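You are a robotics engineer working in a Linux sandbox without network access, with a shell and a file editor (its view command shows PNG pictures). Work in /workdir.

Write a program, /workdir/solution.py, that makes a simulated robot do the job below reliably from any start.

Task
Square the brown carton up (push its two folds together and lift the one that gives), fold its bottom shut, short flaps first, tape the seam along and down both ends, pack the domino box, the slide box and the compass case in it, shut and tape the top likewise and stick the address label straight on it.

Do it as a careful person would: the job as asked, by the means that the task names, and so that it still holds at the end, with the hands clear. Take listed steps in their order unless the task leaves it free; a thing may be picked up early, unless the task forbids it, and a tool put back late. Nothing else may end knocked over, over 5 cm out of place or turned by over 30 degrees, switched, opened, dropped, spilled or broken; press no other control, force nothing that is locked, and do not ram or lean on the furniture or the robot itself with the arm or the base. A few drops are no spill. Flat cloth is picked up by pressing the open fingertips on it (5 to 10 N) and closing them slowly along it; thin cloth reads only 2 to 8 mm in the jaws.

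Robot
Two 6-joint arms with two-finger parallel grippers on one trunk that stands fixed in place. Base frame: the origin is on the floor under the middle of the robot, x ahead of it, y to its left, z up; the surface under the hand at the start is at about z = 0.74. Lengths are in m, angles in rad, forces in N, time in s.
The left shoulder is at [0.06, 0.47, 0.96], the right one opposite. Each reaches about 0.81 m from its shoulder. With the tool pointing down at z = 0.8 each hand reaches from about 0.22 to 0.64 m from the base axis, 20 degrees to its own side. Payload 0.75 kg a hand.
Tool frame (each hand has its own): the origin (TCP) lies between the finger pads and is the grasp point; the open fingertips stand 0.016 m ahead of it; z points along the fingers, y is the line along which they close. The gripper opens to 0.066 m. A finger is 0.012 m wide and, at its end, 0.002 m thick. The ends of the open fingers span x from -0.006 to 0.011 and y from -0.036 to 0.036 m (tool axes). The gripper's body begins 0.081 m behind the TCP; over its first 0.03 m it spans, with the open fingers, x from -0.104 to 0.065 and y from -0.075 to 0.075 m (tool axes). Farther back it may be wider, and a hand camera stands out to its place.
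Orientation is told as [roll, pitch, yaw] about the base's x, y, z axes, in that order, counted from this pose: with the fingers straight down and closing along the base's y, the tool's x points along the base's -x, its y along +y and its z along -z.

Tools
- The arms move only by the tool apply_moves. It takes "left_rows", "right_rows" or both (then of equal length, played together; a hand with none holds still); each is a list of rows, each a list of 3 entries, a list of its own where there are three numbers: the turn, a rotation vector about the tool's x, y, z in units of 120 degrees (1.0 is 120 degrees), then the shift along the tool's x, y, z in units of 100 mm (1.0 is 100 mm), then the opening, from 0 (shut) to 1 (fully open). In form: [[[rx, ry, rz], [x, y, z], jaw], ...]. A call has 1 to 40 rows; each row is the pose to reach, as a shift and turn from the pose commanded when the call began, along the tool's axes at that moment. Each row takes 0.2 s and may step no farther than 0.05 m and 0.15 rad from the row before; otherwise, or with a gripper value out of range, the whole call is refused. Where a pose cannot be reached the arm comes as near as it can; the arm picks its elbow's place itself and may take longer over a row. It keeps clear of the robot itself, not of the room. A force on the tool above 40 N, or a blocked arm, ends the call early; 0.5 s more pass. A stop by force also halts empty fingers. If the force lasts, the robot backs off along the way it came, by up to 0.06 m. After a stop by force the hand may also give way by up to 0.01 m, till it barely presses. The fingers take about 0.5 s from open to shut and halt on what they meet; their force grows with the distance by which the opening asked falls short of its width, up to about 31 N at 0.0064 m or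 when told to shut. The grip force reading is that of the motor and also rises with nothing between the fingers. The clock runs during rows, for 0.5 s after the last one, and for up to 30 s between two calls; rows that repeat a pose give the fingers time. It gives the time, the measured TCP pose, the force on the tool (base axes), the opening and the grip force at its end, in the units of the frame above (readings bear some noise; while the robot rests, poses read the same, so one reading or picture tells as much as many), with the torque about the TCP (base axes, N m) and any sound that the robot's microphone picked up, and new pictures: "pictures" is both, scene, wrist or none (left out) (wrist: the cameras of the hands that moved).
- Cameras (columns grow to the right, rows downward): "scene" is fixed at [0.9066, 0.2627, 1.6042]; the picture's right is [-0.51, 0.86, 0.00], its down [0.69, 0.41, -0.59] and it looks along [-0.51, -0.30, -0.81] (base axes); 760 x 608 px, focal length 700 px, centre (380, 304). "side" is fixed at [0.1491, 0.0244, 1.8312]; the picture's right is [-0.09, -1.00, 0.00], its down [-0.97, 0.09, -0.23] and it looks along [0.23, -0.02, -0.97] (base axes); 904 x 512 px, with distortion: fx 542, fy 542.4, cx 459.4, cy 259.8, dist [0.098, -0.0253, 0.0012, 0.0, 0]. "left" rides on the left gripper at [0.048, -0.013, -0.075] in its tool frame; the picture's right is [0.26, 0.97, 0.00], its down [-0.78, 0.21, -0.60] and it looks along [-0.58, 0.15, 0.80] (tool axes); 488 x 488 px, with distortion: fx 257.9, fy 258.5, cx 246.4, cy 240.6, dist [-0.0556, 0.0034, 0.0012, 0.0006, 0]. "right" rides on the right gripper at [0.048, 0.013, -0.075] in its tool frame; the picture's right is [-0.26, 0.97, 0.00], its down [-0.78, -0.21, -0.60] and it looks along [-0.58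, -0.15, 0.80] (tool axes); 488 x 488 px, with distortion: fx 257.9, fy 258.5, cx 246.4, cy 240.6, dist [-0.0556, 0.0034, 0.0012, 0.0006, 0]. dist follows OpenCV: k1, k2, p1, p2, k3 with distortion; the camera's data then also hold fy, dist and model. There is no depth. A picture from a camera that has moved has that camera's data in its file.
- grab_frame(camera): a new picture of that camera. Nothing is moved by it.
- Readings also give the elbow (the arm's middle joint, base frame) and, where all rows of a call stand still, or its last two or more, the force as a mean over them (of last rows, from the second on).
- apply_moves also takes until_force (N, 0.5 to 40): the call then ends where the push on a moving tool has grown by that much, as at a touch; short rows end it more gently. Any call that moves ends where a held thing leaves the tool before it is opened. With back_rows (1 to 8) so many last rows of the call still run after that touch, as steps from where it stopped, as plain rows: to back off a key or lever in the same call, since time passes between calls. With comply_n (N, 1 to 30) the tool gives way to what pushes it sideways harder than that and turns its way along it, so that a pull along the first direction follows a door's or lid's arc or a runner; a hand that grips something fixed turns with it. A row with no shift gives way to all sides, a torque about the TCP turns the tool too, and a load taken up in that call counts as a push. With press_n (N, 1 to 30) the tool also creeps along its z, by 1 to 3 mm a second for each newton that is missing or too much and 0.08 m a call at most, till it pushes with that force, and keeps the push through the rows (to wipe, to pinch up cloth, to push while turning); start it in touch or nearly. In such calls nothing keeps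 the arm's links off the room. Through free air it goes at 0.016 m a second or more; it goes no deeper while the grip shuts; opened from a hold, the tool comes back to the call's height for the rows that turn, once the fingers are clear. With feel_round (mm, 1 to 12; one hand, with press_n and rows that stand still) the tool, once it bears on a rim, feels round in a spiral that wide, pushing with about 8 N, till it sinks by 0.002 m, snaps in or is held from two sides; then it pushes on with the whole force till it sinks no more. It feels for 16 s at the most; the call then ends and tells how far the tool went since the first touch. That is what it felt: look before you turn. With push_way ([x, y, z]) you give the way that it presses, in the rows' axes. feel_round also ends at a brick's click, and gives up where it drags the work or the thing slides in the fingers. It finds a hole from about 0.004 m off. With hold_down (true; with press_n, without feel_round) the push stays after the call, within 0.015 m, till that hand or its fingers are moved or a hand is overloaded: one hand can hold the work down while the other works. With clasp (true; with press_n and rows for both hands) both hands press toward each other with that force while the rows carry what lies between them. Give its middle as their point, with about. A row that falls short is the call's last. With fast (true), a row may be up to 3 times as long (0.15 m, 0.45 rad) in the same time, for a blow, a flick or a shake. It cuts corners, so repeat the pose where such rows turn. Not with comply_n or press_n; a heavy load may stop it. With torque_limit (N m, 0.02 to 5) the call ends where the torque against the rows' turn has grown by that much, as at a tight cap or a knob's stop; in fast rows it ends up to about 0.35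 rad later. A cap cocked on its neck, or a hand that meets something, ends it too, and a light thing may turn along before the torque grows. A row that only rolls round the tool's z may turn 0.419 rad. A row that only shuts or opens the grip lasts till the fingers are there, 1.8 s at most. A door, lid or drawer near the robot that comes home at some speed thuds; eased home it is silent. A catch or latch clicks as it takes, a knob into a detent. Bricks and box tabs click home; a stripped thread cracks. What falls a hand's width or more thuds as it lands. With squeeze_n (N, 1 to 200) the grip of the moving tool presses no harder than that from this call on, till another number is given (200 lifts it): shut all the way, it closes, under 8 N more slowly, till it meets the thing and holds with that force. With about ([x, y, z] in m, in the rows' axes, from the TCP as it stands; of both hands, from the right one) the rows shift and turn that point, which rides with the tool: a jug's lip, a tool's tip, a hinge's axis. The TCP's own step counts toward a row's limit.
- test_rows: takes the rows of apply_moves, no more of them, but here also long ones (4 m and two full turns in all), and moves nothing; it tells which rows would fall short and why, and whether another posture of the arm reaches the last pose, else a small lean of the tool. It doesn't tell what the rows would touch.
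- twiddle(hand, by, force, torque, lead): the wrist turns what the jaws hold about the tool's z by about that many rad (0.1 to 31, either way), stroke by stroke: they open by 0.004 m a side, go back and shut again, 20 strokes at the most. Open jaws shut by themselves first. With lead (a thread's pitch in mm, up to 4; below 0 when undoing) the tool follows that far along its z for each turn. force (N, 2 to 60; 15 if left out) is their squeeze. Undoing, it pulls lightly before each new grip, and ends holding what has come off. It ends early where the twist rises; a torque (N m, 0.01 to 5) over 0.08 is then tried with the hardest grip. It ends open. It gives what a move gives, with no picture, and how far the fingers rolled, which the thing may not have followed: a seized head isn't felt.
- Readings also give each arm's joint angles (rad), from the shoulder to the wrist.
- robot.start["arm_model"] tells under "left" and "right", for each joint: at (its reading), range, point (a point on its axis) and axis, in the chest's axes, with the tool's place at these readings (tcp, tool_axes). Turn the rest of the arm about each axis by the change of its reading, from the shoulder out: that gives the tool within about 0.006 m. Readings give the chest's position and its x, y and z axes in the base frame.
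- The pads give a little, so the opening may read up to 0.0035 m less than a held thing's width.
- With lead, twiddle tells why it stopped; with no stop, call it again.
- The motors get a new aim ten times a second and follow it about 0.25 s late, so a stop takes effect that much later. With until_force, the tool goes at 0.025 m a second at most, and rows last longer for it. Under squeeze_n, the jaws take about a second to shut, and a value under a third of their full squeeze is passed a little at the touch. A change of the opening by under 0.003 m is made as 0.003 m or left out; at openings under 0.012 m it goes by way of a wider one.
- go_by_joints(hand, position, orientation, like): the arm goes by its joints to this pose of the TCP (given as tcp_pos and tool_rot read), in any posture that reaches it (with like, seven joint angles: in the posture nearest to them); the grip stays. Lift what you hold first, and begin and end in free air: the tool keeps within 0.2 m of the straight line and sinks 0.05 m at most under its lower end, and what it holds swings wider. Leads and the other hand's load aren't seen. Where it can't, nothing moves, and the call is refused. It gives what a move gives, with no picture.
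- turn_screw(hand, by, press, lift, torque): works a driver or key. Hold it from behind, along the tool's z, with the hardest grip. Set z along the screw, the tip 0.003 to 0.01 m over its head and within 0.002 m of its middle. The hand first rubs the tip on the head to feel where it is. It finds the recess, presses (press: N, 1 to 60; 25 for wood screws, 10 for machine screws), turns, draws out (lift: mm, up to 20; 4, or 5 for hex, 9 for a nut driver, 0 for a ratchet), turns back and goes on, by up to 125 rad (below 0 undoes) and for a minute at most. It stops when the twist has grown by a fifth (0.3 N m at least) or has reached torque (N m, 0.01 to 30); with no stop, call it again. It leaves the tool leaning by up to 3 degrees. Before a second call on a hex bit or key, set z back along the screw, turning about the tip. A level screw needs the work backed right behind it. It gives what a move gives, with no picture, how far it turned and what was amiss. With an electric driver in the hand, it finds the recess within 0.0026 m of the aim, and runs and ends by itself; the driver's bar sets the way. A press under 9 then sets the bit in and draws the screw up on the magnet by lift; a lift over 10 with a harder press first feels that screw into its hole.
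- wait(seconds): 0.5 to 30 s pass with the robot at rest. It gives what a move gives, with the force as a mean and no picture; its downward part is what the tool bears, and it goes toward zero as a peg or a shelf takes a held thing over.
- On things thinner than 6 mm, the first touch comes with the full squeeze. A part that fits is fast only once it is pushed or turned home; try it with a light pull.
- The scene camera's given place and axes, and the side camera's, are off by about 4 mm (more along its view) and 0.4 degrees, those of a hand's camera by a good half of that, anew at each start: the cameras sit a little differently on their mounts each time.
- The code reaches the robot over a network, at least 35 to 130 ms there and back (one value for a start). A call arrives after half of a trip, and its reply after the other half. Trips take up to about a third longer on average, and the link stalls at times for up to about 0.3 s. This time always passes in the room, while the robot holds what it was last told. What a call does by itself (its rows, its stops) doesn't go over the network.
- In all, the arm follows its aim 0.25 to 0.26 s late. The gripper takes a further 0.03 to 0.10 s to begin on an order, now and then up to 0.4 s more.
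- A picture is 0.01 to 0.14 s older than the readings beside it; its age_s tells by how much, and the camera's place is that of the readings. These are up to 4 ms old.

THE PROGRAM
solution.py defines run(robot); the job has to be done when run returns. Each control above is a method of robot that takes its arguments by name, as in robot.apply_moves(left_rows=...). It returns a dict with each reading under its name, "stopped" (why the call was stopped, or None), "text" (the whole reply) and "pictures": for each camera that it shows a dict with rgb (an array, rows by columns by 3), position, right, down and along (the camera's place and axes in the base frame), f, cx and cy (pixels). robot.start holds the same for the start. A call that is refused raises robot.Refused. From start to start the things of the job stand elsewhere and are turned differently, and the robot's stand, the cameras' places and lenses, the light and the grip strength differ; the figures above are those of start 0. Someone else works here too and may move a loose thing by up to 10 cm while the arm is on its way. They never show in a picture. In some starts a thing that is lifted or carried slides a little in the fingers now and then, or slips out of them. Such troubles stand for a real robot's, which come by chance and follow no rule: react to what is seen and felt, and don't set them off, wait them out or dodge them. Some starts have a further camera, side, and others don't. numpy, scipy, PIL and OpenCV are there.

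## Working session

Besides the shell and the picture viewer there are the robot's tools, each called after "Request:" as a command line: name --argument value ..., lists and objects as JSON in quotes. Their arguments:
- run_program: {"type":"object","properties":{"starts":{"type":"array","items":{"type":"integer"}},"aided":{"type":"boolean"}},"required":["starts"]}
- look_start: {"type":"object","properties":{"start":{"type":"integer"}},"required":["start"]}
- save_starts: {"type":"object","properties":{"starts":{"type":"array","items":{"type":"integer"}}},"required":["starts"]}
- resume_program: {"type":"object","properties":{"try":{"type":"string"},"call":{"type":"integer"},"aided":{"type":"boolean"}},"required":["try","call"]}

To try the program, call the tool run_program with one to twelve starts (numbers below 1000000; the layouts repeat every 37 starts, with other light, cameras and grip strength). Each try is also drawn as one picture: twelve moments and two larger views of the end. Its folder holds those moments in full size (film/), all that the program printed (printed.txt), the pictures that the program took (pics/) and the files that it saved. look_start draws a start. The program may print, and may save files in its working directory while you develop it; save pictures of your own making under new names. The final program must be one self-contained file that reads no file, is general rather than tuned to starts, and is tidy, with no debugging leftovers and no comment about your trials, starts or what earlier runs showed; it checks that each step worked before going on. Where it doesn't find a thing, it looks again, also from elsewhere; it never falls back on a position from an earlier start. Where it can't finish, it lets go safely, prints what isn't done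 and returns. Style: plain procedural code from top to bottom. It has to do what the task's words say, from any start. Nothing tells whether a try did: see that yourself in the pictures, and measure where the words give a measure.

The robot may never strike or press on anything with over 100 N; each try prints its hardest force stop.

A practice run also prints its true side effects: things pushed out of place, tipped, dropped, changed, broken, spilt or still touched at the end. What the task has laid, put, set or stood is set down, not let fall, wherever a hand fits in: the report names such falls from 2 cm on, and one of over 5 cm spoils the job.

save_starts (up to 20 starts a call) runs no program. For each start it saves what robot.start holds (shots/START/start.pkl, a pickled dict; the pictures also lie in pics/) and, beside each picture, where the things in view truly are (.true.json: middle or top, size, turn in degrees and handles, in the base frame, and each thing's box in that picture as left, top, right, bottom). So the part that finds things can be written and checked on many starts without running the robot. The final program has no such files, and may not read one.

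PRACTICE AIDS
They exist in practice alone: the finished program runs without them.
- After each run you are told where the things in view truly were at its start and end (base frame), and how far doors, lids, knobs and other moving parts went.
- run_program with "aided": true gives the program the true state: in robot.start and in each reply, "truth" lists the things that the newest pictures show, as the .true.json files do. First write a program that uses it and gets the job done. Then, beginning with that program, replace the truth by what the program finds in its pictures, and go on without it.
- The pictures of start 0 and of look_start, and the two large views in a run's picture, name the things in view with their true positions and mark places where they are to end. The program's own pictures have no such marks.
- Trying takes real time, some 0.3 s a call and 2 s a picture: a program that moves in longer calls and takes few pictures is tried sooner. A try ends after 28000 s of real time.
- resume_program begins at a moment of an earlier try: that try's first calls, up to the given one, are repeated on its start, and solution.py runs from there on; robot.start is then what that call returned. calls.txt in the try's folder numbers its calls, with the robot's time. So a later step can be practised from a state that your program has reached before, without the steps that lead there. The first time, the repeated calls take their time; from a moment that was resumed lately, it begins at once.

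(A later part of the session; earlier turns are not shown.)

```bash
cd /workdir/dev; cat p2_see.py
```

```text
# ----------------------------------------------------------------- cameras

FIXED_PRIOR = np.r_[[0.005] * 3, np.radians([0.4] * 3)]
TABLE_COLOUR, CARD_COLOUR = np.array([119, 100, 84]), np.array([188, 150, 104])


def view(name, picture):
    """A picture with what is needed to place its camera."""
    axes = np.column_stack([picture['right'], picture['down'], picture['along']])
    u, _, vt = np.linalg.svd(axes)
    v = {'name': name, 'rgb': np.asarray(picture['rgb'], np.float32) * S['gain'].get(name, 1), 'told': pose(picture['position'], u @ vt),
         'f': np.array([picture['f'], picture.get('fy', picture['f'])]),
         'c': np.array([picture['cx'], picture['cy']]), 'dist': np.array(picture.get('dist', np.zeros(5)), float),
         'q': {hand: joints(hand) for hand in HANDS}, 'width': {hand: width(hand) for hand in HANDS}}
    if name in HANDS:
        v['told'] = inv(read_pose(name, LINK['last'])) @ v['told']
    v['T'] = camera_pose(v, S['cal'][name])
    return v


def camera_pose(v, cal):
    if v['name'] in HANDS:
        return fk(v['name'], v['q'][v['name']], cal) @ v['told'] @ small(cal[12:])
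    return v['told'] @ small(cal)


def look(*names):
    return [view(name, call('grab_frame', camera=name)['pictures'][name]) for name in names]


def fixed_cameras():
    return [name for name in ('side', 'scene') if name in S['cal']]


def project(v, points, T=None):
    T = v['T'] if T is None else T
    p = (np.asarray(points, float) - T[:3, 3]) @ T[:3, :3]
    z = np.maximum(p[..., 2], 1e-4)
    x, y = p[..., 0] / z, p[..., 1] / z
    k1, k2, p1, p2, k3 = v['dist']
    r = np.minimum(x * x + y * y, 3.0)
    g = 1 + r * (k1 + r * (k2 + r * k3))
    return np.stack([x * g + 2 * p1 * x * y + p2 * (r + 2 * x * x),
                     y * g + p1 * (r + 2 * y * y) + 2 * p2 * x * y], -1) * v['f'] + v['c']


def inside(v, pixels, border=0):
    rows, cols = v['rgb'].shape[:2]
    return np.all((pixels >= border) & (pixels <= [cols - 1 - border, rows - 1 - border]), -1)


def rays(v, pixels):
    K = np.array([[v['f'][0], 0, v['c'][0]], [0, v['f'][1], v['c'][1]], [0, 0, 1]])
    xy = cv2.undistortPoints(np.asarray(pixels, float).reshape(-1, 1, 2), K, v['dist'])[:, 0]
    return np.c_[xy, np.ones(len(xy))] @ v['T'][:3, :3].T


def on_level(v, pixels, z):
    d = rays(v, pixels)
    return v['T'][:3, 3] + d * ((z - v['T'][2, 3]) / d[:, 2:])


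def sample(image, pixels):
    """Image values at fractional pixels."""
    flat = pixels.reshape(-1, 2)[:, ::-1].T
    if image.ndim == 2:
        return map_coordinates(image, flat, order=1, mode='nearest').reshape(pixels.shape[:-1])
    return np.stack([sample(image[..., k], pixels) for k in range(image.shape[2])], -1)


def hsv(rgb):
    rgb = np.asarray(rgb, np.float32)
    out = cv2.cvtColor(rgb.reshape(-1, 1, 3) / 255, cv2.COLOR_RGB2HSV).reshape(rgb.shape)
    return out[..., 0], out[..., 1], out[..., 2]


def balance(views, points, colour, rank=50):
    """Set a camera's colour balance so that these points, at that rank of yellowness, have the given colour."""
    seen = []
    for v in views:
        pixels = project(v, points)
        seen.append(sample(v['rgb'], pixels[inside(v, pixels, 2) & ~behind_arms(v, points, 0.015)]))
    seen = np.vstack(seen) + 1
    seen = seen[(seen[:, 0] > 1.03 * seen[:, 1]) & (seen[:, 1] > seen[:, 2])]
    if len(seen) < 20:
        return
    seen = seen[np.argsort(seen[:, 1] / seen[:, 2])][len(seen) * (rank - 20) // 100:len(seen) * (rank + 20) // 100]
    gain = (colour / (np.median(seen / seen[:, 1:2], 0) * np.median(seen[:, 1]))).astype(np.float32)
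    S['gain'][views[0]['name']] = S['gain'].get(views[0]['name'], 1) * gain
    for v in views:
        v['rgb'] = v['rgb'] * gain
        v.pop('soft', None)


def is_card(rgb):
    r, g, b = np.moveaxis(np.log(rgb + 1), -1, 0)
    return (r - g > 0.11) & (r - g < 0.36) & (g - b > 0.26) & (g - b < 0.62) & (g > 3.8)


def is_robot(rgb):
    _, s, v = hsv(rgb)
    return (v < 0.17) | ((s < 0.14) & (v < 0.5))


def arm_balls(hand, q, opening):
    """An arm and its hand as balls: centres and radii. The fingers' balls come first."""
    F = chain(hand, q)
    parts = [[x, side * (opening / 2 + y), z, r] for side in (-1, 1) for x, y, z, r in (
        (0.002, 0.002, 0.011, 0.006), (0.002, 0.005, 0, 0.010), (0.002, 0.008, -0.014, 0.014),
        (0.002, 0.012, -0.031, 0.019), (-0.012, 0.016, -0.052, 0.017), (0.014, 0.016, -0.052, 0.017),
        (0, 0.016, -0.07, 0.02))]
    parts += [[x, y, -0.089, 0.018] for x in (-0.017, 0.017) for y in (-0.062, -0.035, 0, 0.035, 0.062)]
    parts += [[0.054, 0.013 * SIGN[hand], -0.081, 0.013], [-0.084, 0, -0.117, 0.029], [-0.045, 0, -0.12, 0.018],
              [0, 0, -0.12, 0.032], [0, 0, -0.155, 0.036], [0, 0, -0.195, 0.04]]
    parts = np.array(parts)
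    fore = apply(F[2], [[0, 0, z] for z in np.arange(0, 0.28, 0.034)])
    upper = apply(F[1], [[0, 0, z] for z in np.arange(0, 0.31, 0.05)])
    return np.vstack([apply(F[5], parts[:, :3]), fore, upper]), np.r_[parts[:, 3], [0.038] * 9, [0.045] * 7]


def behind_arms(v, points, slack=0.004):
    """Which points the arms hide from a camera."""
    eye = v['T'][:3, 3]
    d = points - eye
    far = np.linalg.norm(d, axis=1)
    hidden = np.zeros(len(points), bool)
    for hand in HANDS:
        centres, radii = arm_balls(hand, v['q'][hand], v['width'][hand])
        if hand == v['name']:
            centres, radii = centres[:14], radii[:14] - slack
        along = (d / far[:, None]) @ (centres - eye).T
        off = np.sum((centres - eye) ** 2, 1) - along ** 2
        hidden |= np.any((along > 0) & (along < far[:, None]) & (off < (radii + slack) ** 2), 1)
    return hidden


def hits(eye, points, poses, halves):
    """For the ray to each point and each block: at what share of the way it enters (inf if never)."""
    R = poses[:, :3, :3]
    o = np.einsum('bi,bij->bj', eye - poses[:, :3, 3], R)
    d = np.einsum('ni,bij->nbj', points - eye, R) + 1e-12
    a, b = (-halves - o) / d, (halves - o) / d
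    enter, leave = np.minimum(a, b).max(2), np.maximum(a, b).min(2)
    return np.where((enter < leave) & (enter > 0), enter, np.inf)


def block_corners(poses, halves):
    signs = np.array([[i, j, k] for i in (-1, 1) for j in (-1, 1) for k in (-1, 1)])
    return np.array([apply(T, signs * half) for T, half in zip(poses, halves)])


def level_map(v, image, centre, reach, z, cell):
    """An image resampled on a level plane; zero where the camera doesn't see it."""
    ticks = np.arange(-round(reach / cell), round(reach / cell) + 1) * cell
    points = np.stack(np.broadcast_arrays(centre[0] + ticks[None], centre[1] + ticks[:, None], z), -1)
    pixels = project(v, points).astype(np.float32)
    return cv2.remap(image.astype(np.float32), pixels[..., 0], pixels[..., 1], cv2.INTER_LINEAR)


def colour_votes(v, colour):
    """Per pixel: 1 for the colour, -1 for another, 0 where the robot is."""
    rgb = cv2.GaussianBlur(v['rgb'], (0, 0), 1.0)
    votes = np.where(colour(rgb), 1.0, -1.0)
    arms = np.zeros(votes.shape, np.uint8)
    for hand in HANDS:
        centres, radii = arm_balls(hand, v['q'][hand], v['width'][hand])
        depths = (centres - v['T'][:3, 3]) @ v['T'][:3, 2]
        for pixel, radius, depth in zip(project(v, centres), radii, depths):
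            if depth > 0.02 and np.abs(pixel).max() < 3000:
                cv2.circle(arms, tuple(pixel.astype(int).tolist()), int((radius + 0.012) / depth * v['f'][0]), 1, -1)
    _, s, value = hsv(rgb)
    votes[(arms > 0) & (votes < 0) & ((s < 0.22) | (value < 0.3))] = 0
    return votes


def search(views, votes, solids, centre, reach, yaws, cell=0.004):
    """Best place on the table for a shape (convex solids about its foot): x, y, yaw, match."""
    z = TABLE + np.mean([solid[:, 2].mean() for solid in solids])
    half = int(1.5 * max(np.abs(solid).max() for solid in solids) / cell) + 10
    maps = [level_map(v, vote, centre, reach + half * cell, z, cell) for v, vote in zip(views, votes)]
    best = (0, 0, 0, -np.inf)
    for yaw in yaws:
        score, total = 0, 0
        for v, seen in zip(views, maps):
            eye, mask = v['T'][:3, 3], np.zeros((2 * half + 1,) * 2, np.uint8)
            for solid in solids:
                d = apply(planar(*centre[:2], yaw), solid) - eye
                flat = (eye + d * (z - eye[2]) / d[:, 2:])[:, :2] - centre[:2]
                hull = cv2.convexHull(np.round((flat / cell + half) * 8).astype(np.int32))
                cv2.fillConvexPoly(mask, hull, 1, shift=3)
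            halo = cv2.dilate(mask, np.ones((9, 9), np.uint8)) - mask
            template = mask / mask.sum() - 0.6 * halo / halo.sum()
            score = score + cv2.matchTemplate(seen, template.astype(np.float32), cv2.TM_CCORR)
            total += 1.6
        row, col = np.unravel_index(np.argmax(score), score.shape)
        if score[row, col] / total > best[3]:
            middle = (len(score) - 1) / 2
            best = (centre[0] + (col - middle) * cell, centre[1] + (row - middle) * cell, yaw, score[row, col] / total)
    return best


def find_edges(v, points, outward, along, colour, window):
    """Near each projected edge point, the step out of the colour: pixel, normal, found, could be seen."""
    if 'soft' not in v:
        v['soft'] = cv2.GaussianBlur(v['rgb'].astype(np.float32), (0, 0), 0.8)
    pixels = project(v, points)
    t = project(v, points + 1e-3 * along) - pixels
    n = t[:, ::-1] * [1, -1] / (np.linalg.norm(t, axis=1)[:, None] + 1e-9)
    n *= np.where(np.sum(n * (project(v, points + 1e-3 * outward) - pixels), 1) < 0, -1, 1)[:, None]
    offsets = np.arange(-2 * window - 6, 2 * window + 7) / 2
    line = pixels[:, None] + offsets[:, None] * n[:, None]
    profile = sample(v['soft'], line)
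    own, robot, shown = colour(profile), is_robot(profile), inside(v, line, 1)
    a, b = profile[:, 4:-8], profile[:, 8:-4]
    step = np.linalg.norm(a - b, axis=2) / (np.linalg.norm(a + b, axis=2) / 2 + 60)
    valid = own[:, :-12] & shown[:, :-12] & shown[:, 12:] & ~(robot[:, 12:] & (window > 5))
    score = step * valid * np.where(own[:, 12:], 0.7, 1) * np.exp(-0.5 * (offsets[6:-6] / window) ** 2)
    k = np.clip(score.argmax(1), 1, score.shape[1] - 2)
    low, top, high = (step[np.arange(len(k)), k + i] for i in (-1, 0, 1))
    found = (score[np.arange(len(k)), k] > 0.035) & (top >= 0.97 * low) & (top >= 0.97 * high)
    fine = np.clip((high - low) / (2 * np.maximum(2 * top - low - high, 1e-6)), -1, 1)
    middle = len(offsets) // 2
    return pixels + (offsets[6:-6][k] + fine / 2)[:, None] * n, n, found, shown[:, middle] & ~robot[:, middle - 6]


def refine(views, model, outline, x, sigma, windows, cameras=None):
    """Fit the numbers x of a model to edges. Gives x, its spread and each view's share of edges found.

    model(x) gives the poses of its bodies, outline(poses, view, window) the edge points to look for.
    """
    x, start, free = np.array(x, float), np.array(x, float), np.flatnonzero(sigma)
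    sigma = np.asarray(sigma, float)[free]
    cameras = cameras or (lambda _: [v['T'] for v in views])
    for window in windows:
        poses, matches = model(x), []
        for v, T in zip(views, cameras(x)):
            v['T'] = T
            body, local, outward, along, colour = outline(poses, v, window)
            points, outward, along = (np.einsum('nij,nj->ni', poses[body, :3, :3], a) for a in (local, outward, along))
            pixels, n, found, shown = find_edges(v, points + poses[body, :3, 3], outward, along, colour, window)
            matches.append((body[found], np.c_[local, np.ones(len(local))][found], pixels[found], n[found], shown.sum()))

        def misses(x):
            poses = model(x)
            return [np.sum((project(v, np.einsum('nij,nj->ni', poses[body, :3], local), T) - pixels) * n, 1)
                    for v, T, (body, local, pixels, n, _) in zip(views, cameras(x), matches)]

        r = np.concatenate(misses(x))
        J = np.column_stack([(np.concatenate(misses(x + 1e-5 * np.eye(len(x))[j])) - r) / 1e-5 for j in free]) * sigma
        now, change = (x - start)[free] / sigma, np.zeros(len(free))
        for scale in np.geomspace(window, max(0.7, window / 6), 8):
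            w = 0.5 / (1 + ((r + J @ change) / scale) ** 2) ** 2 / max(1.0, scale)
            H = J.T @ (w[:, None] * J) + np.eye(len(free))
            change = -np.linalg.solve(H, J.T @ (w * r) + now)
        x[free] += change * sigma
    spread = np.zeros(len(x))
    spread[free] = np.sqrt(np.diag(np.linalg.inv(H))) * sigma
    counts = np.array([[np.sum(np.abs(r) < 1.5), match[4]] for r, match in zip(misses(x), matches)])
    for v, T in zip(views, cameras(x)):
        v['T'] = T
    return x, spread, counts


def face_edges(poses, halves, v, faces, spacing):
    """Points along the rims of faces (block, axis, side) that the camera sees, and whether a block lies beyond."""
    body, local, outward, along = [], [], [], []
    for b, axis, side in faces:
        for k in range(3):
            if k != axis:
                m = 3 - k - axis
                count = max(2, int(2 * halves[b, m] / spacing))
                for s in (-1, 1):
                    p = np.zeros((count, 3))
                    p[:, axis], p[:, k] = side * halves[b, axis], s * halves[b, k]
                    p[:, m] = np.linspace(-1, 1, count) * (halves[b, m] - 0.005)
                    body += [b] * count
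                    local.append(p)
                    outward += [s * np.eye(3)[k]] * count
                    along += [np.eye(3)[m]] * count
    body, local, outward, along = np.array(body), np.vstack(local), np.array(outward), np.array(along)
    eye = v['T'][:3, 3]
    points, inner, outer = (np.einsum('nij,nj->ni', poses[body, :3, :3], local + d * outward) + poses[body, :3, 3]
                            for d in (0, -0.003, 0.007))
    keep = inside(v, project(v, points), 2) & ((points - eye) @ v['T'][:3, 2] > 0.02) & ~behind_arms(v, points)
    keep &= (hits(eye, inner, poses, halves).min(1) > 0.995) & (hits(eye, points, poses, halves * 0.98).min(1) > 0.98)
    beyond = hits(eye, outer, poses, halves)
    return body[keep], local[keep], outward[keep], along[keep], beyond[keep]


# -------------------------------------------------------------- the carton

LENGTH, BREADTH, HEIGHT, CARD, FLAP = 0.2205, 0.150, 0.096, 0.0035, 0.0755
# The carton's x runs along its long walls, its z toward its bottom. The walls are front (-y), right,
# back and left. Its shape is the angle of its corners, then the inward angles of the four bottom
# flaps and the four top flaps.
FLAT = np.r_[np.radians(2), np.zeros(8)]
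ON_FRONT = np.column_stack([X, Z, -Y])
PLATES = np.array([[LENGTH / 2, HEIGHT / 2, CARD / 2], [BREADTH / 2, HEIGHT / 2 - CARD, CARD / 2]] * 2
                  + [[LENGTH / 2 - 0.003, FLAP / 2, CARD / 2], [BREADTH / 2 - 0.003, FLAP / 2, CARD / 2]] * 4)


def plates(T, shape):
    """Poses of the four walls and eight flaps; each has its z outward and its y toward the bottom."""
    slant = np.array([np.cos(shape[0]), np.sin(shape[0]), 0])
    runs = [X, slant, -X, -slant]
    middles = [-slant * BREADTH / 2, X * LENGTH / 2, slant * BREADTH / 2, -X * LENGTH / 2]
    out = []
    for run, middle in zip(runs, middles):
        normal = np.array([run[1], -run[0], 0])
        out.append(T @ pose(middle + normal * CARD / 2, np.column_stack([run, Z, normal])))
    for k, angle in enumerate(shape[1:]):
        end = 1 if k < 4 else -1
        hinge = pose([0, end * PLATES[k % 4, 1], 0], turn([-end * angle, 0, 0]))
        out.append(out[k % 4] @ hinge @ pose([0, end * FLAP / 2, 0]))
    return np.array(out)


def carton_outline(poses, v, window):
    """Edges of the carton to look for: at first only its outline, later also the clear edges within."""
    eye = v['T'][:3, 3]
    facing = np.einsum('bi,bi->b', eye - poses[:, :3, 3], poses[:, :3, 2])
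    facing /= np.linalg.norm(eye - poses[:, :3, 3], axis=1)
    faces = [(b, 2, np.sign(f)) for b, f in enumerate(facing) if abs(f) > 0.12]
    body, local, outward, along, beyond = face_edges(poses, PLATES, v, faces, 0.012)
    keep = np.isinf(beyond.min(1))
    if window <= 5:
        other = poses[beyond.argmin(1), :3, 2]
        hinged = np.where(body < 4, outward[:, 0] == 0, outward[:, 1] * np.where(body < 8, 1, -1) < 0)
        creased = np.abs(np.sum(other * poses[body, :3, 2], 1)) < 0.8
        keep |= creased | ((body >= 4) & ~hinged)
    return body[keep], local[keep], outward[keep], along[keep], is_card


def lying(x, y, yaw, corner):
    """The carton's pose when it lies on its front wall, with its middle over x, y."""
    return planar(x, y, yaw, TABLE + CARD + BREADTH / 2 * np.sin(corner)) @ pose(R=ON_FRONT)


def find_flat_carton(views):
    """x, y and yaw of the flat carton, with its short top panel toward the robot's left."""
    solids = block_corners(plates(lying(0, 0, 0, FLAT[0]), FLAT), PLATES) - TABLE * Z
    for v in views:
        balance([v], lattice((0.25, 0.65), (-0.5, 0.45), TABLE, 40), TABLE_COLOUR, 30)
    votes = [colour_votes(v, is_card) for v in views]
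    x, y, yaw, _ = search(views, votes, solids, np.array([0.42, 0.0]), 0.26, np.radians(np.arange(-170, -10, 5)), 0.006)
    return search(views, votes, solids, np.array([x, y]), 0.02, yaw + np.radians(np.arange(-4, 5)))


def calibrate(groups, places, windows):
    """Fit arms and cameras to groups of pictures, each of the flat carton at one place."""
    names = list(S['cal'])
    priors = [ARM_PRIOR if name in HANDS else FIXED_PRIOR for name in names]
    cuts = np.cumsum([len(prior) for prior in priors])
    views = [v for group in groups for v in group]
    for k, group in enumerate(groups):
        for v in group:
            v['group'] = k

    def model(x):
        return np.vstack([plates(lying(*place, FLAT[0]), FLAT) for place in x[cuts[-1]:].reshape(-1, 3)])

    def outline(poses, v, window):
        body, *rest = carton_outline(poses[12 * v['group']:12 * v['group'] + 12], v, window)
        return body + 12 * v['group'], *rest

    def cameras(x):
        cal = dict(zip(names, np.split(x, cuts)))
        return [camera_pose(v, cal[v['name']]) for v in views]

    start = np.r_[np.zeros(cuts[-1]), np.ravel(places)]
    x, spread, counts = refine(views, model, outline, start, np.r_[np.concatenate(priors), [0.02, 0.02, 0.05] * len(groups)],
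                               windows, cameras)
    S['cal'] = dict(zip(names, np.split(x, cuts)))
    return x[cuts[-1]:].reshape(-1, 3), spread, counts
```

```bash
cd /workdir/dev; cat p3_plan.py p4_start.py p5_carton.py dev_rt.py
```

```text
# ---------------------------------------------------------------- planning

FURNITURE = [(pose([0.7, 0, TABLE - 0.1]), np.array([0.6, 1.2, 0.1])),
             (pose([0, 0, 0.73]), np.array([0.175, 0.7, 0.1]))]


def obstacles(skip=()):
    """Poses and half sizes of the blocks that the arms keep off."""
    blocks = [] if 'table' in skip else list(FURNITURE)
    for name, (poses, halves) in S['things'].items():
        if name not in skip:
            blocks += zip(poses, halves)
    return np.array([T for T, _ in blocks]), np.array([half for _, half in blocks])


def distances(centres, radii, blocks):
    poses, halves = blocks
    d = np.abs(np.einsum('nbi,bij->nbj', centres[:, None] - poses[:, :3, 3], poses[:, :3, :3])) - halves
    return np.linalg.norm(np.maximum(d, 0), axis=2) + np.minimum(d.max(2), 0) - radii[:, None]


def loaded_balls(hand, q, jaw=None):
    centres, radii = arm_balls(hand, q, 0.066 * (S['jaw'][hand] if jaw is None else jaw))
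    if hand in S['load']:
        load = S['load'][hand]
        return np.vstack([centres, apply(fk(hand, q), load[:, :3])]), np.r_[radii, load[:, 3]]
    return centres, radii


def clearance(hand, q, blocks, jaw=None, other=None, first=0):
    """Least distance of an arm, from its ball number `first` on, to the blocks and the other arm's balls."""
    centres, radii = loaded_balls(hand, q, jaw)
    least = distances(centres[first:], radii[first:], blocks).min()
    if other is not None:
        least = min(least, np.min(cdist(centres, other[0]) - radii[:, None] - other[1]) - 0.005)
    return least


def other_arm(hand):
    other = HANDS[hand == 'left']
    return loaded_balls(other, S['aim'][other])


def travel(hand, goal, jaw=None, room=0.02, skip=()):
    """Bring an arm to a posture on a way that is clear of everything known."""
    start, blocks, other = S['aim'][hand], obstacles(skip), other_arm(hand)
    wide = max(S['jaw'][hand], jaw or 0)
    nodes = [start, goal]
    ends = [clearance(hand, q, blocks, wide, other) for q in nodes]
    for q in (start, goal):
        T = fk(hand, q)
        for way in (Z, -T[:3, 2], unit(Z - X), unit(Z - SIGN[hand] * Y)):
            nodes += [nearest(hand, shifted(T, d * way), q) for d in (0.04, 0.09, 0.16)]
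    rng = np.random.default_rng(0)
    for t in rng.random(40):
        nodes.append(np.r_[rng.uniform([-0.2, -0.7, 0.7], [1.1, 0.3, 1.9]), (start + t * (goal - start))[3:]])
    nodes = np.array(nodes[:2] + [q for q in nodes[2:] if q is not None and clearance(hand, q, blocks, wide, other) > room])

    def free(a, b):
        count = int(np.max(np.abs(b - a) * [40, 40, 35, 15, 18, 10])) + 2
        for t in np.linspace(0, 1, count + 1)[1:-1]:
            q = a + t * (b - a)
            need = min(room, *(end - 0.002 + 0.05 * np.abs(q - node).max() for end, node in zip(ends, nodes)))
            if clearance(hand, q, blocks, wide, other) < need:
                return False
        return True

    cost, checked = cdist(*[nodes * [2, 2, 2, 1, 1, 0.5]] * 2) + 0.1, set()
    while True:
        lengths, before = dijkstra(cost, indices=0, return_predecessors=True)
        if np.isinf(lengths[1]):
            raise Failed('no clear way for the %s arm' % hand)
        way = [1]
        while way[0] != 0:
            way.insert(0, before[way[0]])
        for leg in zip(way, way[1:]):
            if leg not in checked and not free(*nodes[list(leg)]):
                cost[leg] = 0
                break
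            checked.add(leg)
        else:
            break
    if not swing({hand: list(nodes[way[1:]])}, None if jaw is None else {hand: jaw}):
        raise Failed('the %s arm was stopped on its way' % hand)
    if np.abs(joints(hand) - goal).max() > 0.3:
        log('POSTURE', joints(hand), goal)  # DEV
        resync(hand, goal)


def reach(hand, T, jaw=None, **options):
    """Travel to a tool pose, in the posture nearest to the present one."""
    q = nearest(hand, T, S['aim'][hand])
    if q is None:
        raise Failed('the %s arm does not reach' % hand)
    travel(hand, q, jaw, **options)


def park(*hands):
    for hand in hands or HANDS:
        travel(hand, np.array([0.15, -0.35, 1.65, 0, 1.6, 0.15]), None if hand in S['load'] else 1)


def camera_on(hand, eye, target, up):
    """Tool pose that lets the hand's camera look from eye at target, seen above the fingers."""
    camera = pose(eye, frame(np.asarray(target) - eye, -np.asarray(up, float)) @ rot(X, -14))
    return camera @ inv(S['mount'][hand])


def settle(within=0.0015, tries=3, **goals):
    """Correct the commands until the hands truly are at these poses."""
    for _ in range(tries):
        errors = {hand: T[:3, 3] - tool(hand)[:3, 3] for hand, T in goals.items()}
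        fixes = {hand: shifted(aimed(hand), np.clip(e, -0.01, 0.01)) for hand, e in errors.items() if np.abs(e).max() > within}
        if not fixes:
            break
        move(**fixes)


def rate(hand, poses, blocks, jaw, other=None, first=0):
    """The best joint path through the poses, with a mark for its room to the joints' ends and to the blocks."""
    best = (-np.inf, None)
    poses = poses[:1] + subdivide({hand: poses}, 0.08, 0.3)[hand]
    for start in postures(hand, poses[0]):
        path = follow(hand, poses, start)
        if path is not None:
            joint_room = min(0.4, *(min(margin(q), abs(q[4]) - 0.1) for q in path))
            room = min(0.4, *(20 * clearance(hand, q, blocks, jaw, other, first) for q in path))
            effort = 0.02 * np.abs(path[0] - S['aim'][hand]).max() + 0.15 * (start[4] < 0)
            best = max(best, (min(joint_room, room) + 0.1 * (joint_room + room) - effort, path), key=lambda b: b[0])
    return best


def watch(target, hands=HANDS, distance=0.36):
    """Bring the hands' cameras to where they see the target from their own sides."""
    for hand in hands:
        blocks, other, options = obstacles(), other_arm(hand), []
        for side in (55, 75, 95):
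            for height in (35, 50):
                way = rot(Z, SIGN[hand] * side) @ rot(Y, height) @ -X
                for up in (-Z, unit(-Z - X), -X):
                    T = camera_on(hand, target + distance * way, target, up)
                    options.append(rate(hand, [T], blocks, 1, other))
        travel(hand, max(options, key=lambda o: o[0])[1][0], 1)


# -------------------------------------------------------------- getting ready

def begin(robot):
    LINK.update(robot=robot, last=robot.start)
    for name, picture in robot.start['pictures'].items():
        S['cal'][name] = np.zeros(18 if name in HANDS else 6)
    for hand in HANDS:
        S['mount'][hand] = view(hand, robot.start['pictures'][hand])['told']
        S['jaw'][hand] = 1.0
        resync(hand)
    S['things']['board'] = ([pose([0.74, 0, 0.84], rot(Y, 30))], [np.array([0.07, 0.4, 0.2])])
    S['things']['unknown'] = ([pose([0.5, 0, TABLE])], [np.array([0.3, 0.7, 0.08])])


def survey_postures(hand, target, count):
    """Postures that show the target to the hand's camera and differ as much as can be."""
    rng, blocks, other, found = np.random.default_rng(1), obstacles(), other_arm(hand), []
    while len(found) < 150:
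        eye = target + rng.uniform([-0.2, -0.22, 0.17], [0.12, 0.22, 0.36])
        T = camera_on(hand, eye, target + rng.uniform(-0.05, 0.05, 3) * [1, 1, 0], rng.normal(size=3))
        found += [q for q in postures(hand, T) if margin(q) > 0.2 and q[4] > 0.35 and abs(q[3]) < 1.7
                  and clearance(hand, q, blocks, 1, other) > 0.025]
    found = np.array(found)
    spaced = found / found.std(0)
    chosen = [0]
    while len(chosen) < count:
        chosen.append(cdist(spaced, spaced[chosen]).min(1).argmax())
    return sorted(found[chosen], key=lambda q: q[5] + q[3])


def learn_arms():
    """Find the flat carton and calibrate both arms and all cameras on it."""
    park()
    fixed = look(*fixed_cameras())
    place = find_flat_carton(fixed)
    views = list(fixed)
    face = apply(planar(*place[:3]), lattice((-0.14, 0.14), (-0.08, 0.08), 0.008))
    for v in fixed:
        balance([v], face, CARD_COLOUR)
    for hand in HANDS:
        own = []
        for q in survey_postures(hand, np.r_[place[:2], TABLE], 11):
            travel(hand, q)
            own += look(hand)
        park(hand)
        balance(own, face, CARD_COLOUR)
        views += own
    places, spread, counts = calibrate([views], [place[:3]], [40, 30, 20, 10, 5, 3, 3])
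    log(place, places, counts.T, *[np.r_[np.degrees(S['cal'][h][:6]), S['cal'][h][6:9] * 1000] for h in HANDS], sep='\n')  # DEV
    S['flat'] = places[0]
    return views


# ------------------------------------------------------- moving the carton

BOTTOM_UP, UPRIGHT = np.eye(3), rot(X, 180)


def note_carton(T, shape=None):
    S['carton'] = T
    if shape is not None:
        S['shape'] = np.array(shape, float)
    S['things']['carton'] = (plates(T, S['shape']), PLATES)


def on_table(T, lift=0.0, shape=None):
    lowest = block_corners(plates(T, S['shape'] if shape is None else shape), PLATES)[..., 2].min()
    return shifted(T, (TABLE + lift - lowest) * Z)


def fit_carton(views, doubt, reach=0.12):
    """Find the carton near where it should be, and its shape within the doubt (degrees) about each angle."""
    T = S['carton']
    solids = block_corners(plates(T, S['shape']), PLATES) - np.r_[T[:2, 3], TABLE]
    fixed = [v for v in views if v['name'] not in HANDS]
    votes = [colour_votes(v, is_card) for v in fixed]
    x, y, yaw, match = search(fixed, votes, solids, T[:2, 3], reach, np.radians(np.arange(-40, 41, 4)), 0.005)
    T = pose([x, y, T[2, 3]], turn(yaw * Z) @ T[:3, :3])

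    def placed(x):
        return pose(T[:3, 3] + x[:3], turn(x[3:6]) @ T[:3, :3])

    sigma = np.r_[0.01, 0.01, 0.001, 0.004, 0.004, 0.06, np.radians(doubt)]
    x, spread, counts = refine(views, lambda x: plates(placed(x), x[6:]), carton_outline,
                               np.r_[np.zeros(6), S['shape']], sigma, [16, 12, 8, 5, 3, 3])
    note_carton(placed(x), x[6:])
    report_carton(views, match, spread, counts)  # DEV
    return counts[:, 0].sum() / max(1, counts[:, 1].sum())


def find_carton(doubt=(6,) + (5,) * 8):
    watch(S['carton'][:3, 3])
    return fit_carton(look(*fixed_cameras(), *HANDS), doubt)


def on_wall(wall, spot, azimuth, slope, roll):
    """Tool pose, in the carton's frame, that sets both fingertips on a wall, where the spot faces it."""
    face = wall @ pose([*(spot @ wall[:3, :2]), CARD / 2], rot(Z, azimuth))
    R = frame(rot(Y, 90 - slope) @ -Z, roll * Y)
    return face @ tip([0, 0, 0.0055 * np.cos(np.radians(slope))], R)


def carry(goal, walls, push=7, lift=0.025):
    """Clasp the carton between both hands by two walls (the left hand's first) and set it down in another pose."""
    start, shape = S['carton'], S['shape'].copy()
    square = np.r_[np.pi / 2, shape[1:]]
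    steps = int(gap(start, goal)[1] / 0.25) + 3
    way = [start] + [on_table(between(start, goal, t), lift) for t in np.linspace(0, 1, steps)] + [on_table(goal, -0.001)]
    spot = np.clip(0.2 * start[2, :3], -0.035, 0.035) * [1, 1, 0.2]
    before, after = plates(np.eye(4), shape), plates(np.eye(4), square)
    blocks, poses, normals = obstacles(['carton']), {}, {}
    for hand, wall in zip(HANDS, walls):
        options = []
        for hold in [(spot, azimuth, slope, roll) for azimuth in range(0, 360, 15) for slope in (40, 50, 60) for roll in (1, -1)]:
            path = [shifted(start @ on_wall(before[wall], *hold), 0.02 * start[:3, :3] @ before[wall, :3, 2]),
                    start @ on_wall(before[wall], *hold)] + [T @ on_wall(after[wall], *hold) for T in way[1:]]
            path.append(shifted(path[-1], 0.03 * goal[:3, :3] @ after[wall, :3, 2]))
            if max(T[2, 2] for T in path) < -0.2:
                mark, joints_path = rate(hand, path, blocks, 0.85)
                if joints_path is not None:
                    own = clearance(hand, joints_path[1], (plates(start, shape), PLATES), 0.85, first=14)
                    options.append((min(mark, 30 * own), joints_path[0], path, hold))
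        mark, q, poses[hand], hold = max(options, key=lambda o: o[0], default=(-1, None, None, None))
        log('carry', hand, mark, hold)  # DEV
        if mark < 0.05:
            raise Failed('the %s arm can not turn the carton' % hand)
        travel(hand, q, 0.85, 0.012)
        normals[hand] = after[wall, :3, 2]
    if LINK.get('film'): peek()  # DEV
    for k, T in enumerate(way):
        forces = {hand: -push * T[:3, :3] @ normals[hand] for hand in HANDS}
        if k == 0:
            move(*(poses[hand][1] for hand in HANDS), step=0.006)
        move(*(poses[hand][k + 1] for hand in HANDS), forces=forces, step=0.012, angle=0.06, rows=4)
        if LINK.get('film'): peek()  # DEV
    note_carton(on_table(goal), square)
    move(forces={hand: np.zeros(3) for hand in HANDS}, rows=4)
    move(*(poses[hand][-1] for hand in HANDS), step=0.01)


def hold_wall(wall, end, roll, along, depth=0.084):
    """Tool pose that pinches a wall through the open flap at one end (1: bottom, -1: top)."""
    return wall @ tip([along, end * (HEIGHT / 2 + FLAP - depth), 0], frame(-end * Y, roll * Z))


def shift_carton(goal, end, walls=(0, 2), lift=0.025):
    """Take the carton by a long wall with one hand and set it down in another pose."""
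    start, shape = S['carton'], S['shape'].copy()
    square = np.r_[np.pi / 2, shape[1:]]
    before, after = plates(start, shape), plates(np.eye(4), square)
    blocks, options = obstacles(['carton']), []
    for wall, goal in [(wall, goal @ pose(R=rot(Z, half))) for wall in walls for half in (0, 180)]:
        hanging = before[wall] @ inv(after[wall])
        steps = int(gap(hanging, goal)[1] / 0.25) + 3
        way = [on_table(between(hanging, goal, t), lift, square) for t in np.linspace(0, 1, steps)] + [on_table(goal, 0, square)]
        for hand in HANDS:
            for hold in [(end, roll, along) for roll in (1, -1) for along in (0, -0.035, 0.035, -0.07, 0.07)]:
                path = [hold_wall(before[wall], *hold, depth) for depth in (-0.015, 0.04, 0.084)]
                path += [hold_wall(T @ after[wall], *hold) for T in way]
                path.append(hold_wall(way[-1] @ after[wall], *hold, -0.012))
                options.append((*rate(hand, path, blocks, 0.5), hand, path, goal))
    mark, postures_, hand, path, goal = max(options, key=lambda o: o[0])
    log('shift', [(i, o[2], round(float(o[0]), 2)) for i, o in enumerate(options) if o[0] > -1])  # DEV
    if mark < 0.05:
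        raise Failed('no arm can move the carton')
    park(HANDS[hand == 'left'])
    travel(hand, postures_[0], 0.5, 0.012)
    move(**{hand: path[1:3]}, step=0.012)
    settle(**{hand: path[2]})
    grip(**{hand: 0})
    move(**{hand: path[3]}, step=0.01)
    move(**{hand: path[4:-2]}, step=0.015, angle=0.06)
    move(**{hand: path[-2]}, step=0.005)
    note_carton(on_table(goal, 0, square), square)
    grip(**{hand: 0.4})
    move(**{hand: path[-1]}, step=0.012)

# ---- DEV runtime
import pickle, base64, time, traceback
np.set_printoptions(precision=4, suppress=True, linewidth=220)
def log(*a, **k):
    with open('log.txt', 'a') as f: print(*a, file=f, **k)
def after_call(name, r):
    S['n'] = S.get('n', 0) + 1
    if name != 'grab_frame': LINK.pop('truth', None)
    if r.get('truth') is not None: LINK.setdefault('truth', {}).update({t['name']: t for t in r['truth']})
    if name == 'grab_frame': return
    s = '#%d t=%.0f' % (S['n'], r['time_s'])
    for h in HANDS:
        if h in S['aim'] and LINK.get('was' + h) is not S['aim'][h]:
            LINK['was' + h] = S['aim'][h]
            M, C = tool(h), aimed(h)
            LINK.setdefault('raw', []).append((h, joints(h), S['cmd'][h], r[h + '_wrist_force'], r[h + '_ft_torque'], S['aim'][h]))
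            s += ' | %s %s e%s r%s F%s w%.1f' % (h[0], np.round(M[:3, 3], 3), np.round((M[:3, 3] - C[:3, 3]) * 1000).astype(int), np.round(np.degrees(rotvec(M[:3, :3] @ C[:3, :3].T)), 1), np.round(r[h + '_wrist_force']).astype(int), r[h + '_width'] * 1000)
    if r['stopped']: s += ' STOP ' + str(r['stopped'])[:110]
    extra = [l for l in r['text'].split('\n') if not l.startswith(('stops so far', 'stopped in', 'left_', 'right_', 'chest', 'time_s', 'left joints', 'right joints'))]
    for l in extra:
        if l.startswith('heard'): LINK.setdefault('heard', []).append(l[7:])
    if LINK.get('quiet') == 2: extra = [l for l in extra if not l.startswith('heard')]
    if not LINK.get('quiet') or r['stopped'] or extra: log(' '.join(s.split()), *extra)
def mark(name):
    log('== MARK', name, S.get('n', 0))
    S['last'] = {k: v for k, v in LINK['last'].items() if k not in ('pictures', 'truth')}
    pickle.dump(S, open('mark_%s.pkl' % name, 'wb'))
def show(*names):
    T = LINK.get('truth', {})
    now = lambda n: '%.0f' % T['brown carton ' + n]['now'] if 'brown carton ' + n in T else '?'
    for n, t in T.items():
        if any(k in n for k in names) and 'now' not in t and 'centre' in t and n != 'brown carton': log('     T', n, t['centre'], 'yaw', t['yaw'], 'tilt', t['tilt'], t['foot_top_z'])
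    if 'carton' in names and T:
        t = T.get('brown carton')
        log('     C', *([t['centre'], 'yaw', t['yaw'], 'tilt', t['tilt']] if t else []), 'corner', now('left wall'), now('right wall'), *[e + ' ' + ','.join(now('%s %s flap' % (w, e)) for w in ('front', 'right', 'back', 'left')) for e in ('bottom', 'top')])
def peek(*names, cam='side'):
    v = look(cam); show('carton', *names); return v[0]
def keep(name, x):
    LINK['kept'] = LINK.get('kept', 0) + 1
    pickle.dump(x, open('keep_%03d_%s.pkl' % (S.get('n', 0), name), 'wb'))
def true_carton():
    """carton frame from the truth: front wall's middle, and flap pivots"""
    T = LINK.get('truth', {}); g = lambda n: T.get('brown carton ' + n)
    out = {}
    for k, n in enumerate(['front', 'right', 'back', 'left']):
        for e, (end, off) in enumerate((('bottom', 4), ('top', 8))):
            t = g('%s %s flap' % (n, end))
            if t: out[off + k] = (np.array(t['centre']), t['now'])
    return out
def report_carton(views, match, spread, counts):
    T = S['carton']; P = plates(T, S['shape']); tr = true_carton()
    log('  FIT', np.round(T[:3, 3], 3), 'yaw %.1f' % np.degrees(yaw_of(T)), 'shape', np.round(np.degrees(S['shape'])).astype(int), 'match %.2f' % match, 'edges', ' '.join('%d/%d' % tuple(c) for c in counts))
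    if tr:
        E = np.array([P[k][:3, 3] - c for k, (c, a) in tr.items()]) * 1000
        log('      err mean', np.round(E.mean(0), 1), 'max dev', np.round(np.abs(E - E.mean(0)).max(0), 1)); show('carton')
    keep('fit', dict(views=[{k: (x.astype(np.float16) if k == 'rgb' else x) for k, x in v.items() if k != 'soft'} for v in views], T=T, shape=S['shape'], truth=LINK.get('truth')))
def heard():
    h = LINK.pop('heard', []); return ','.join(h)
```

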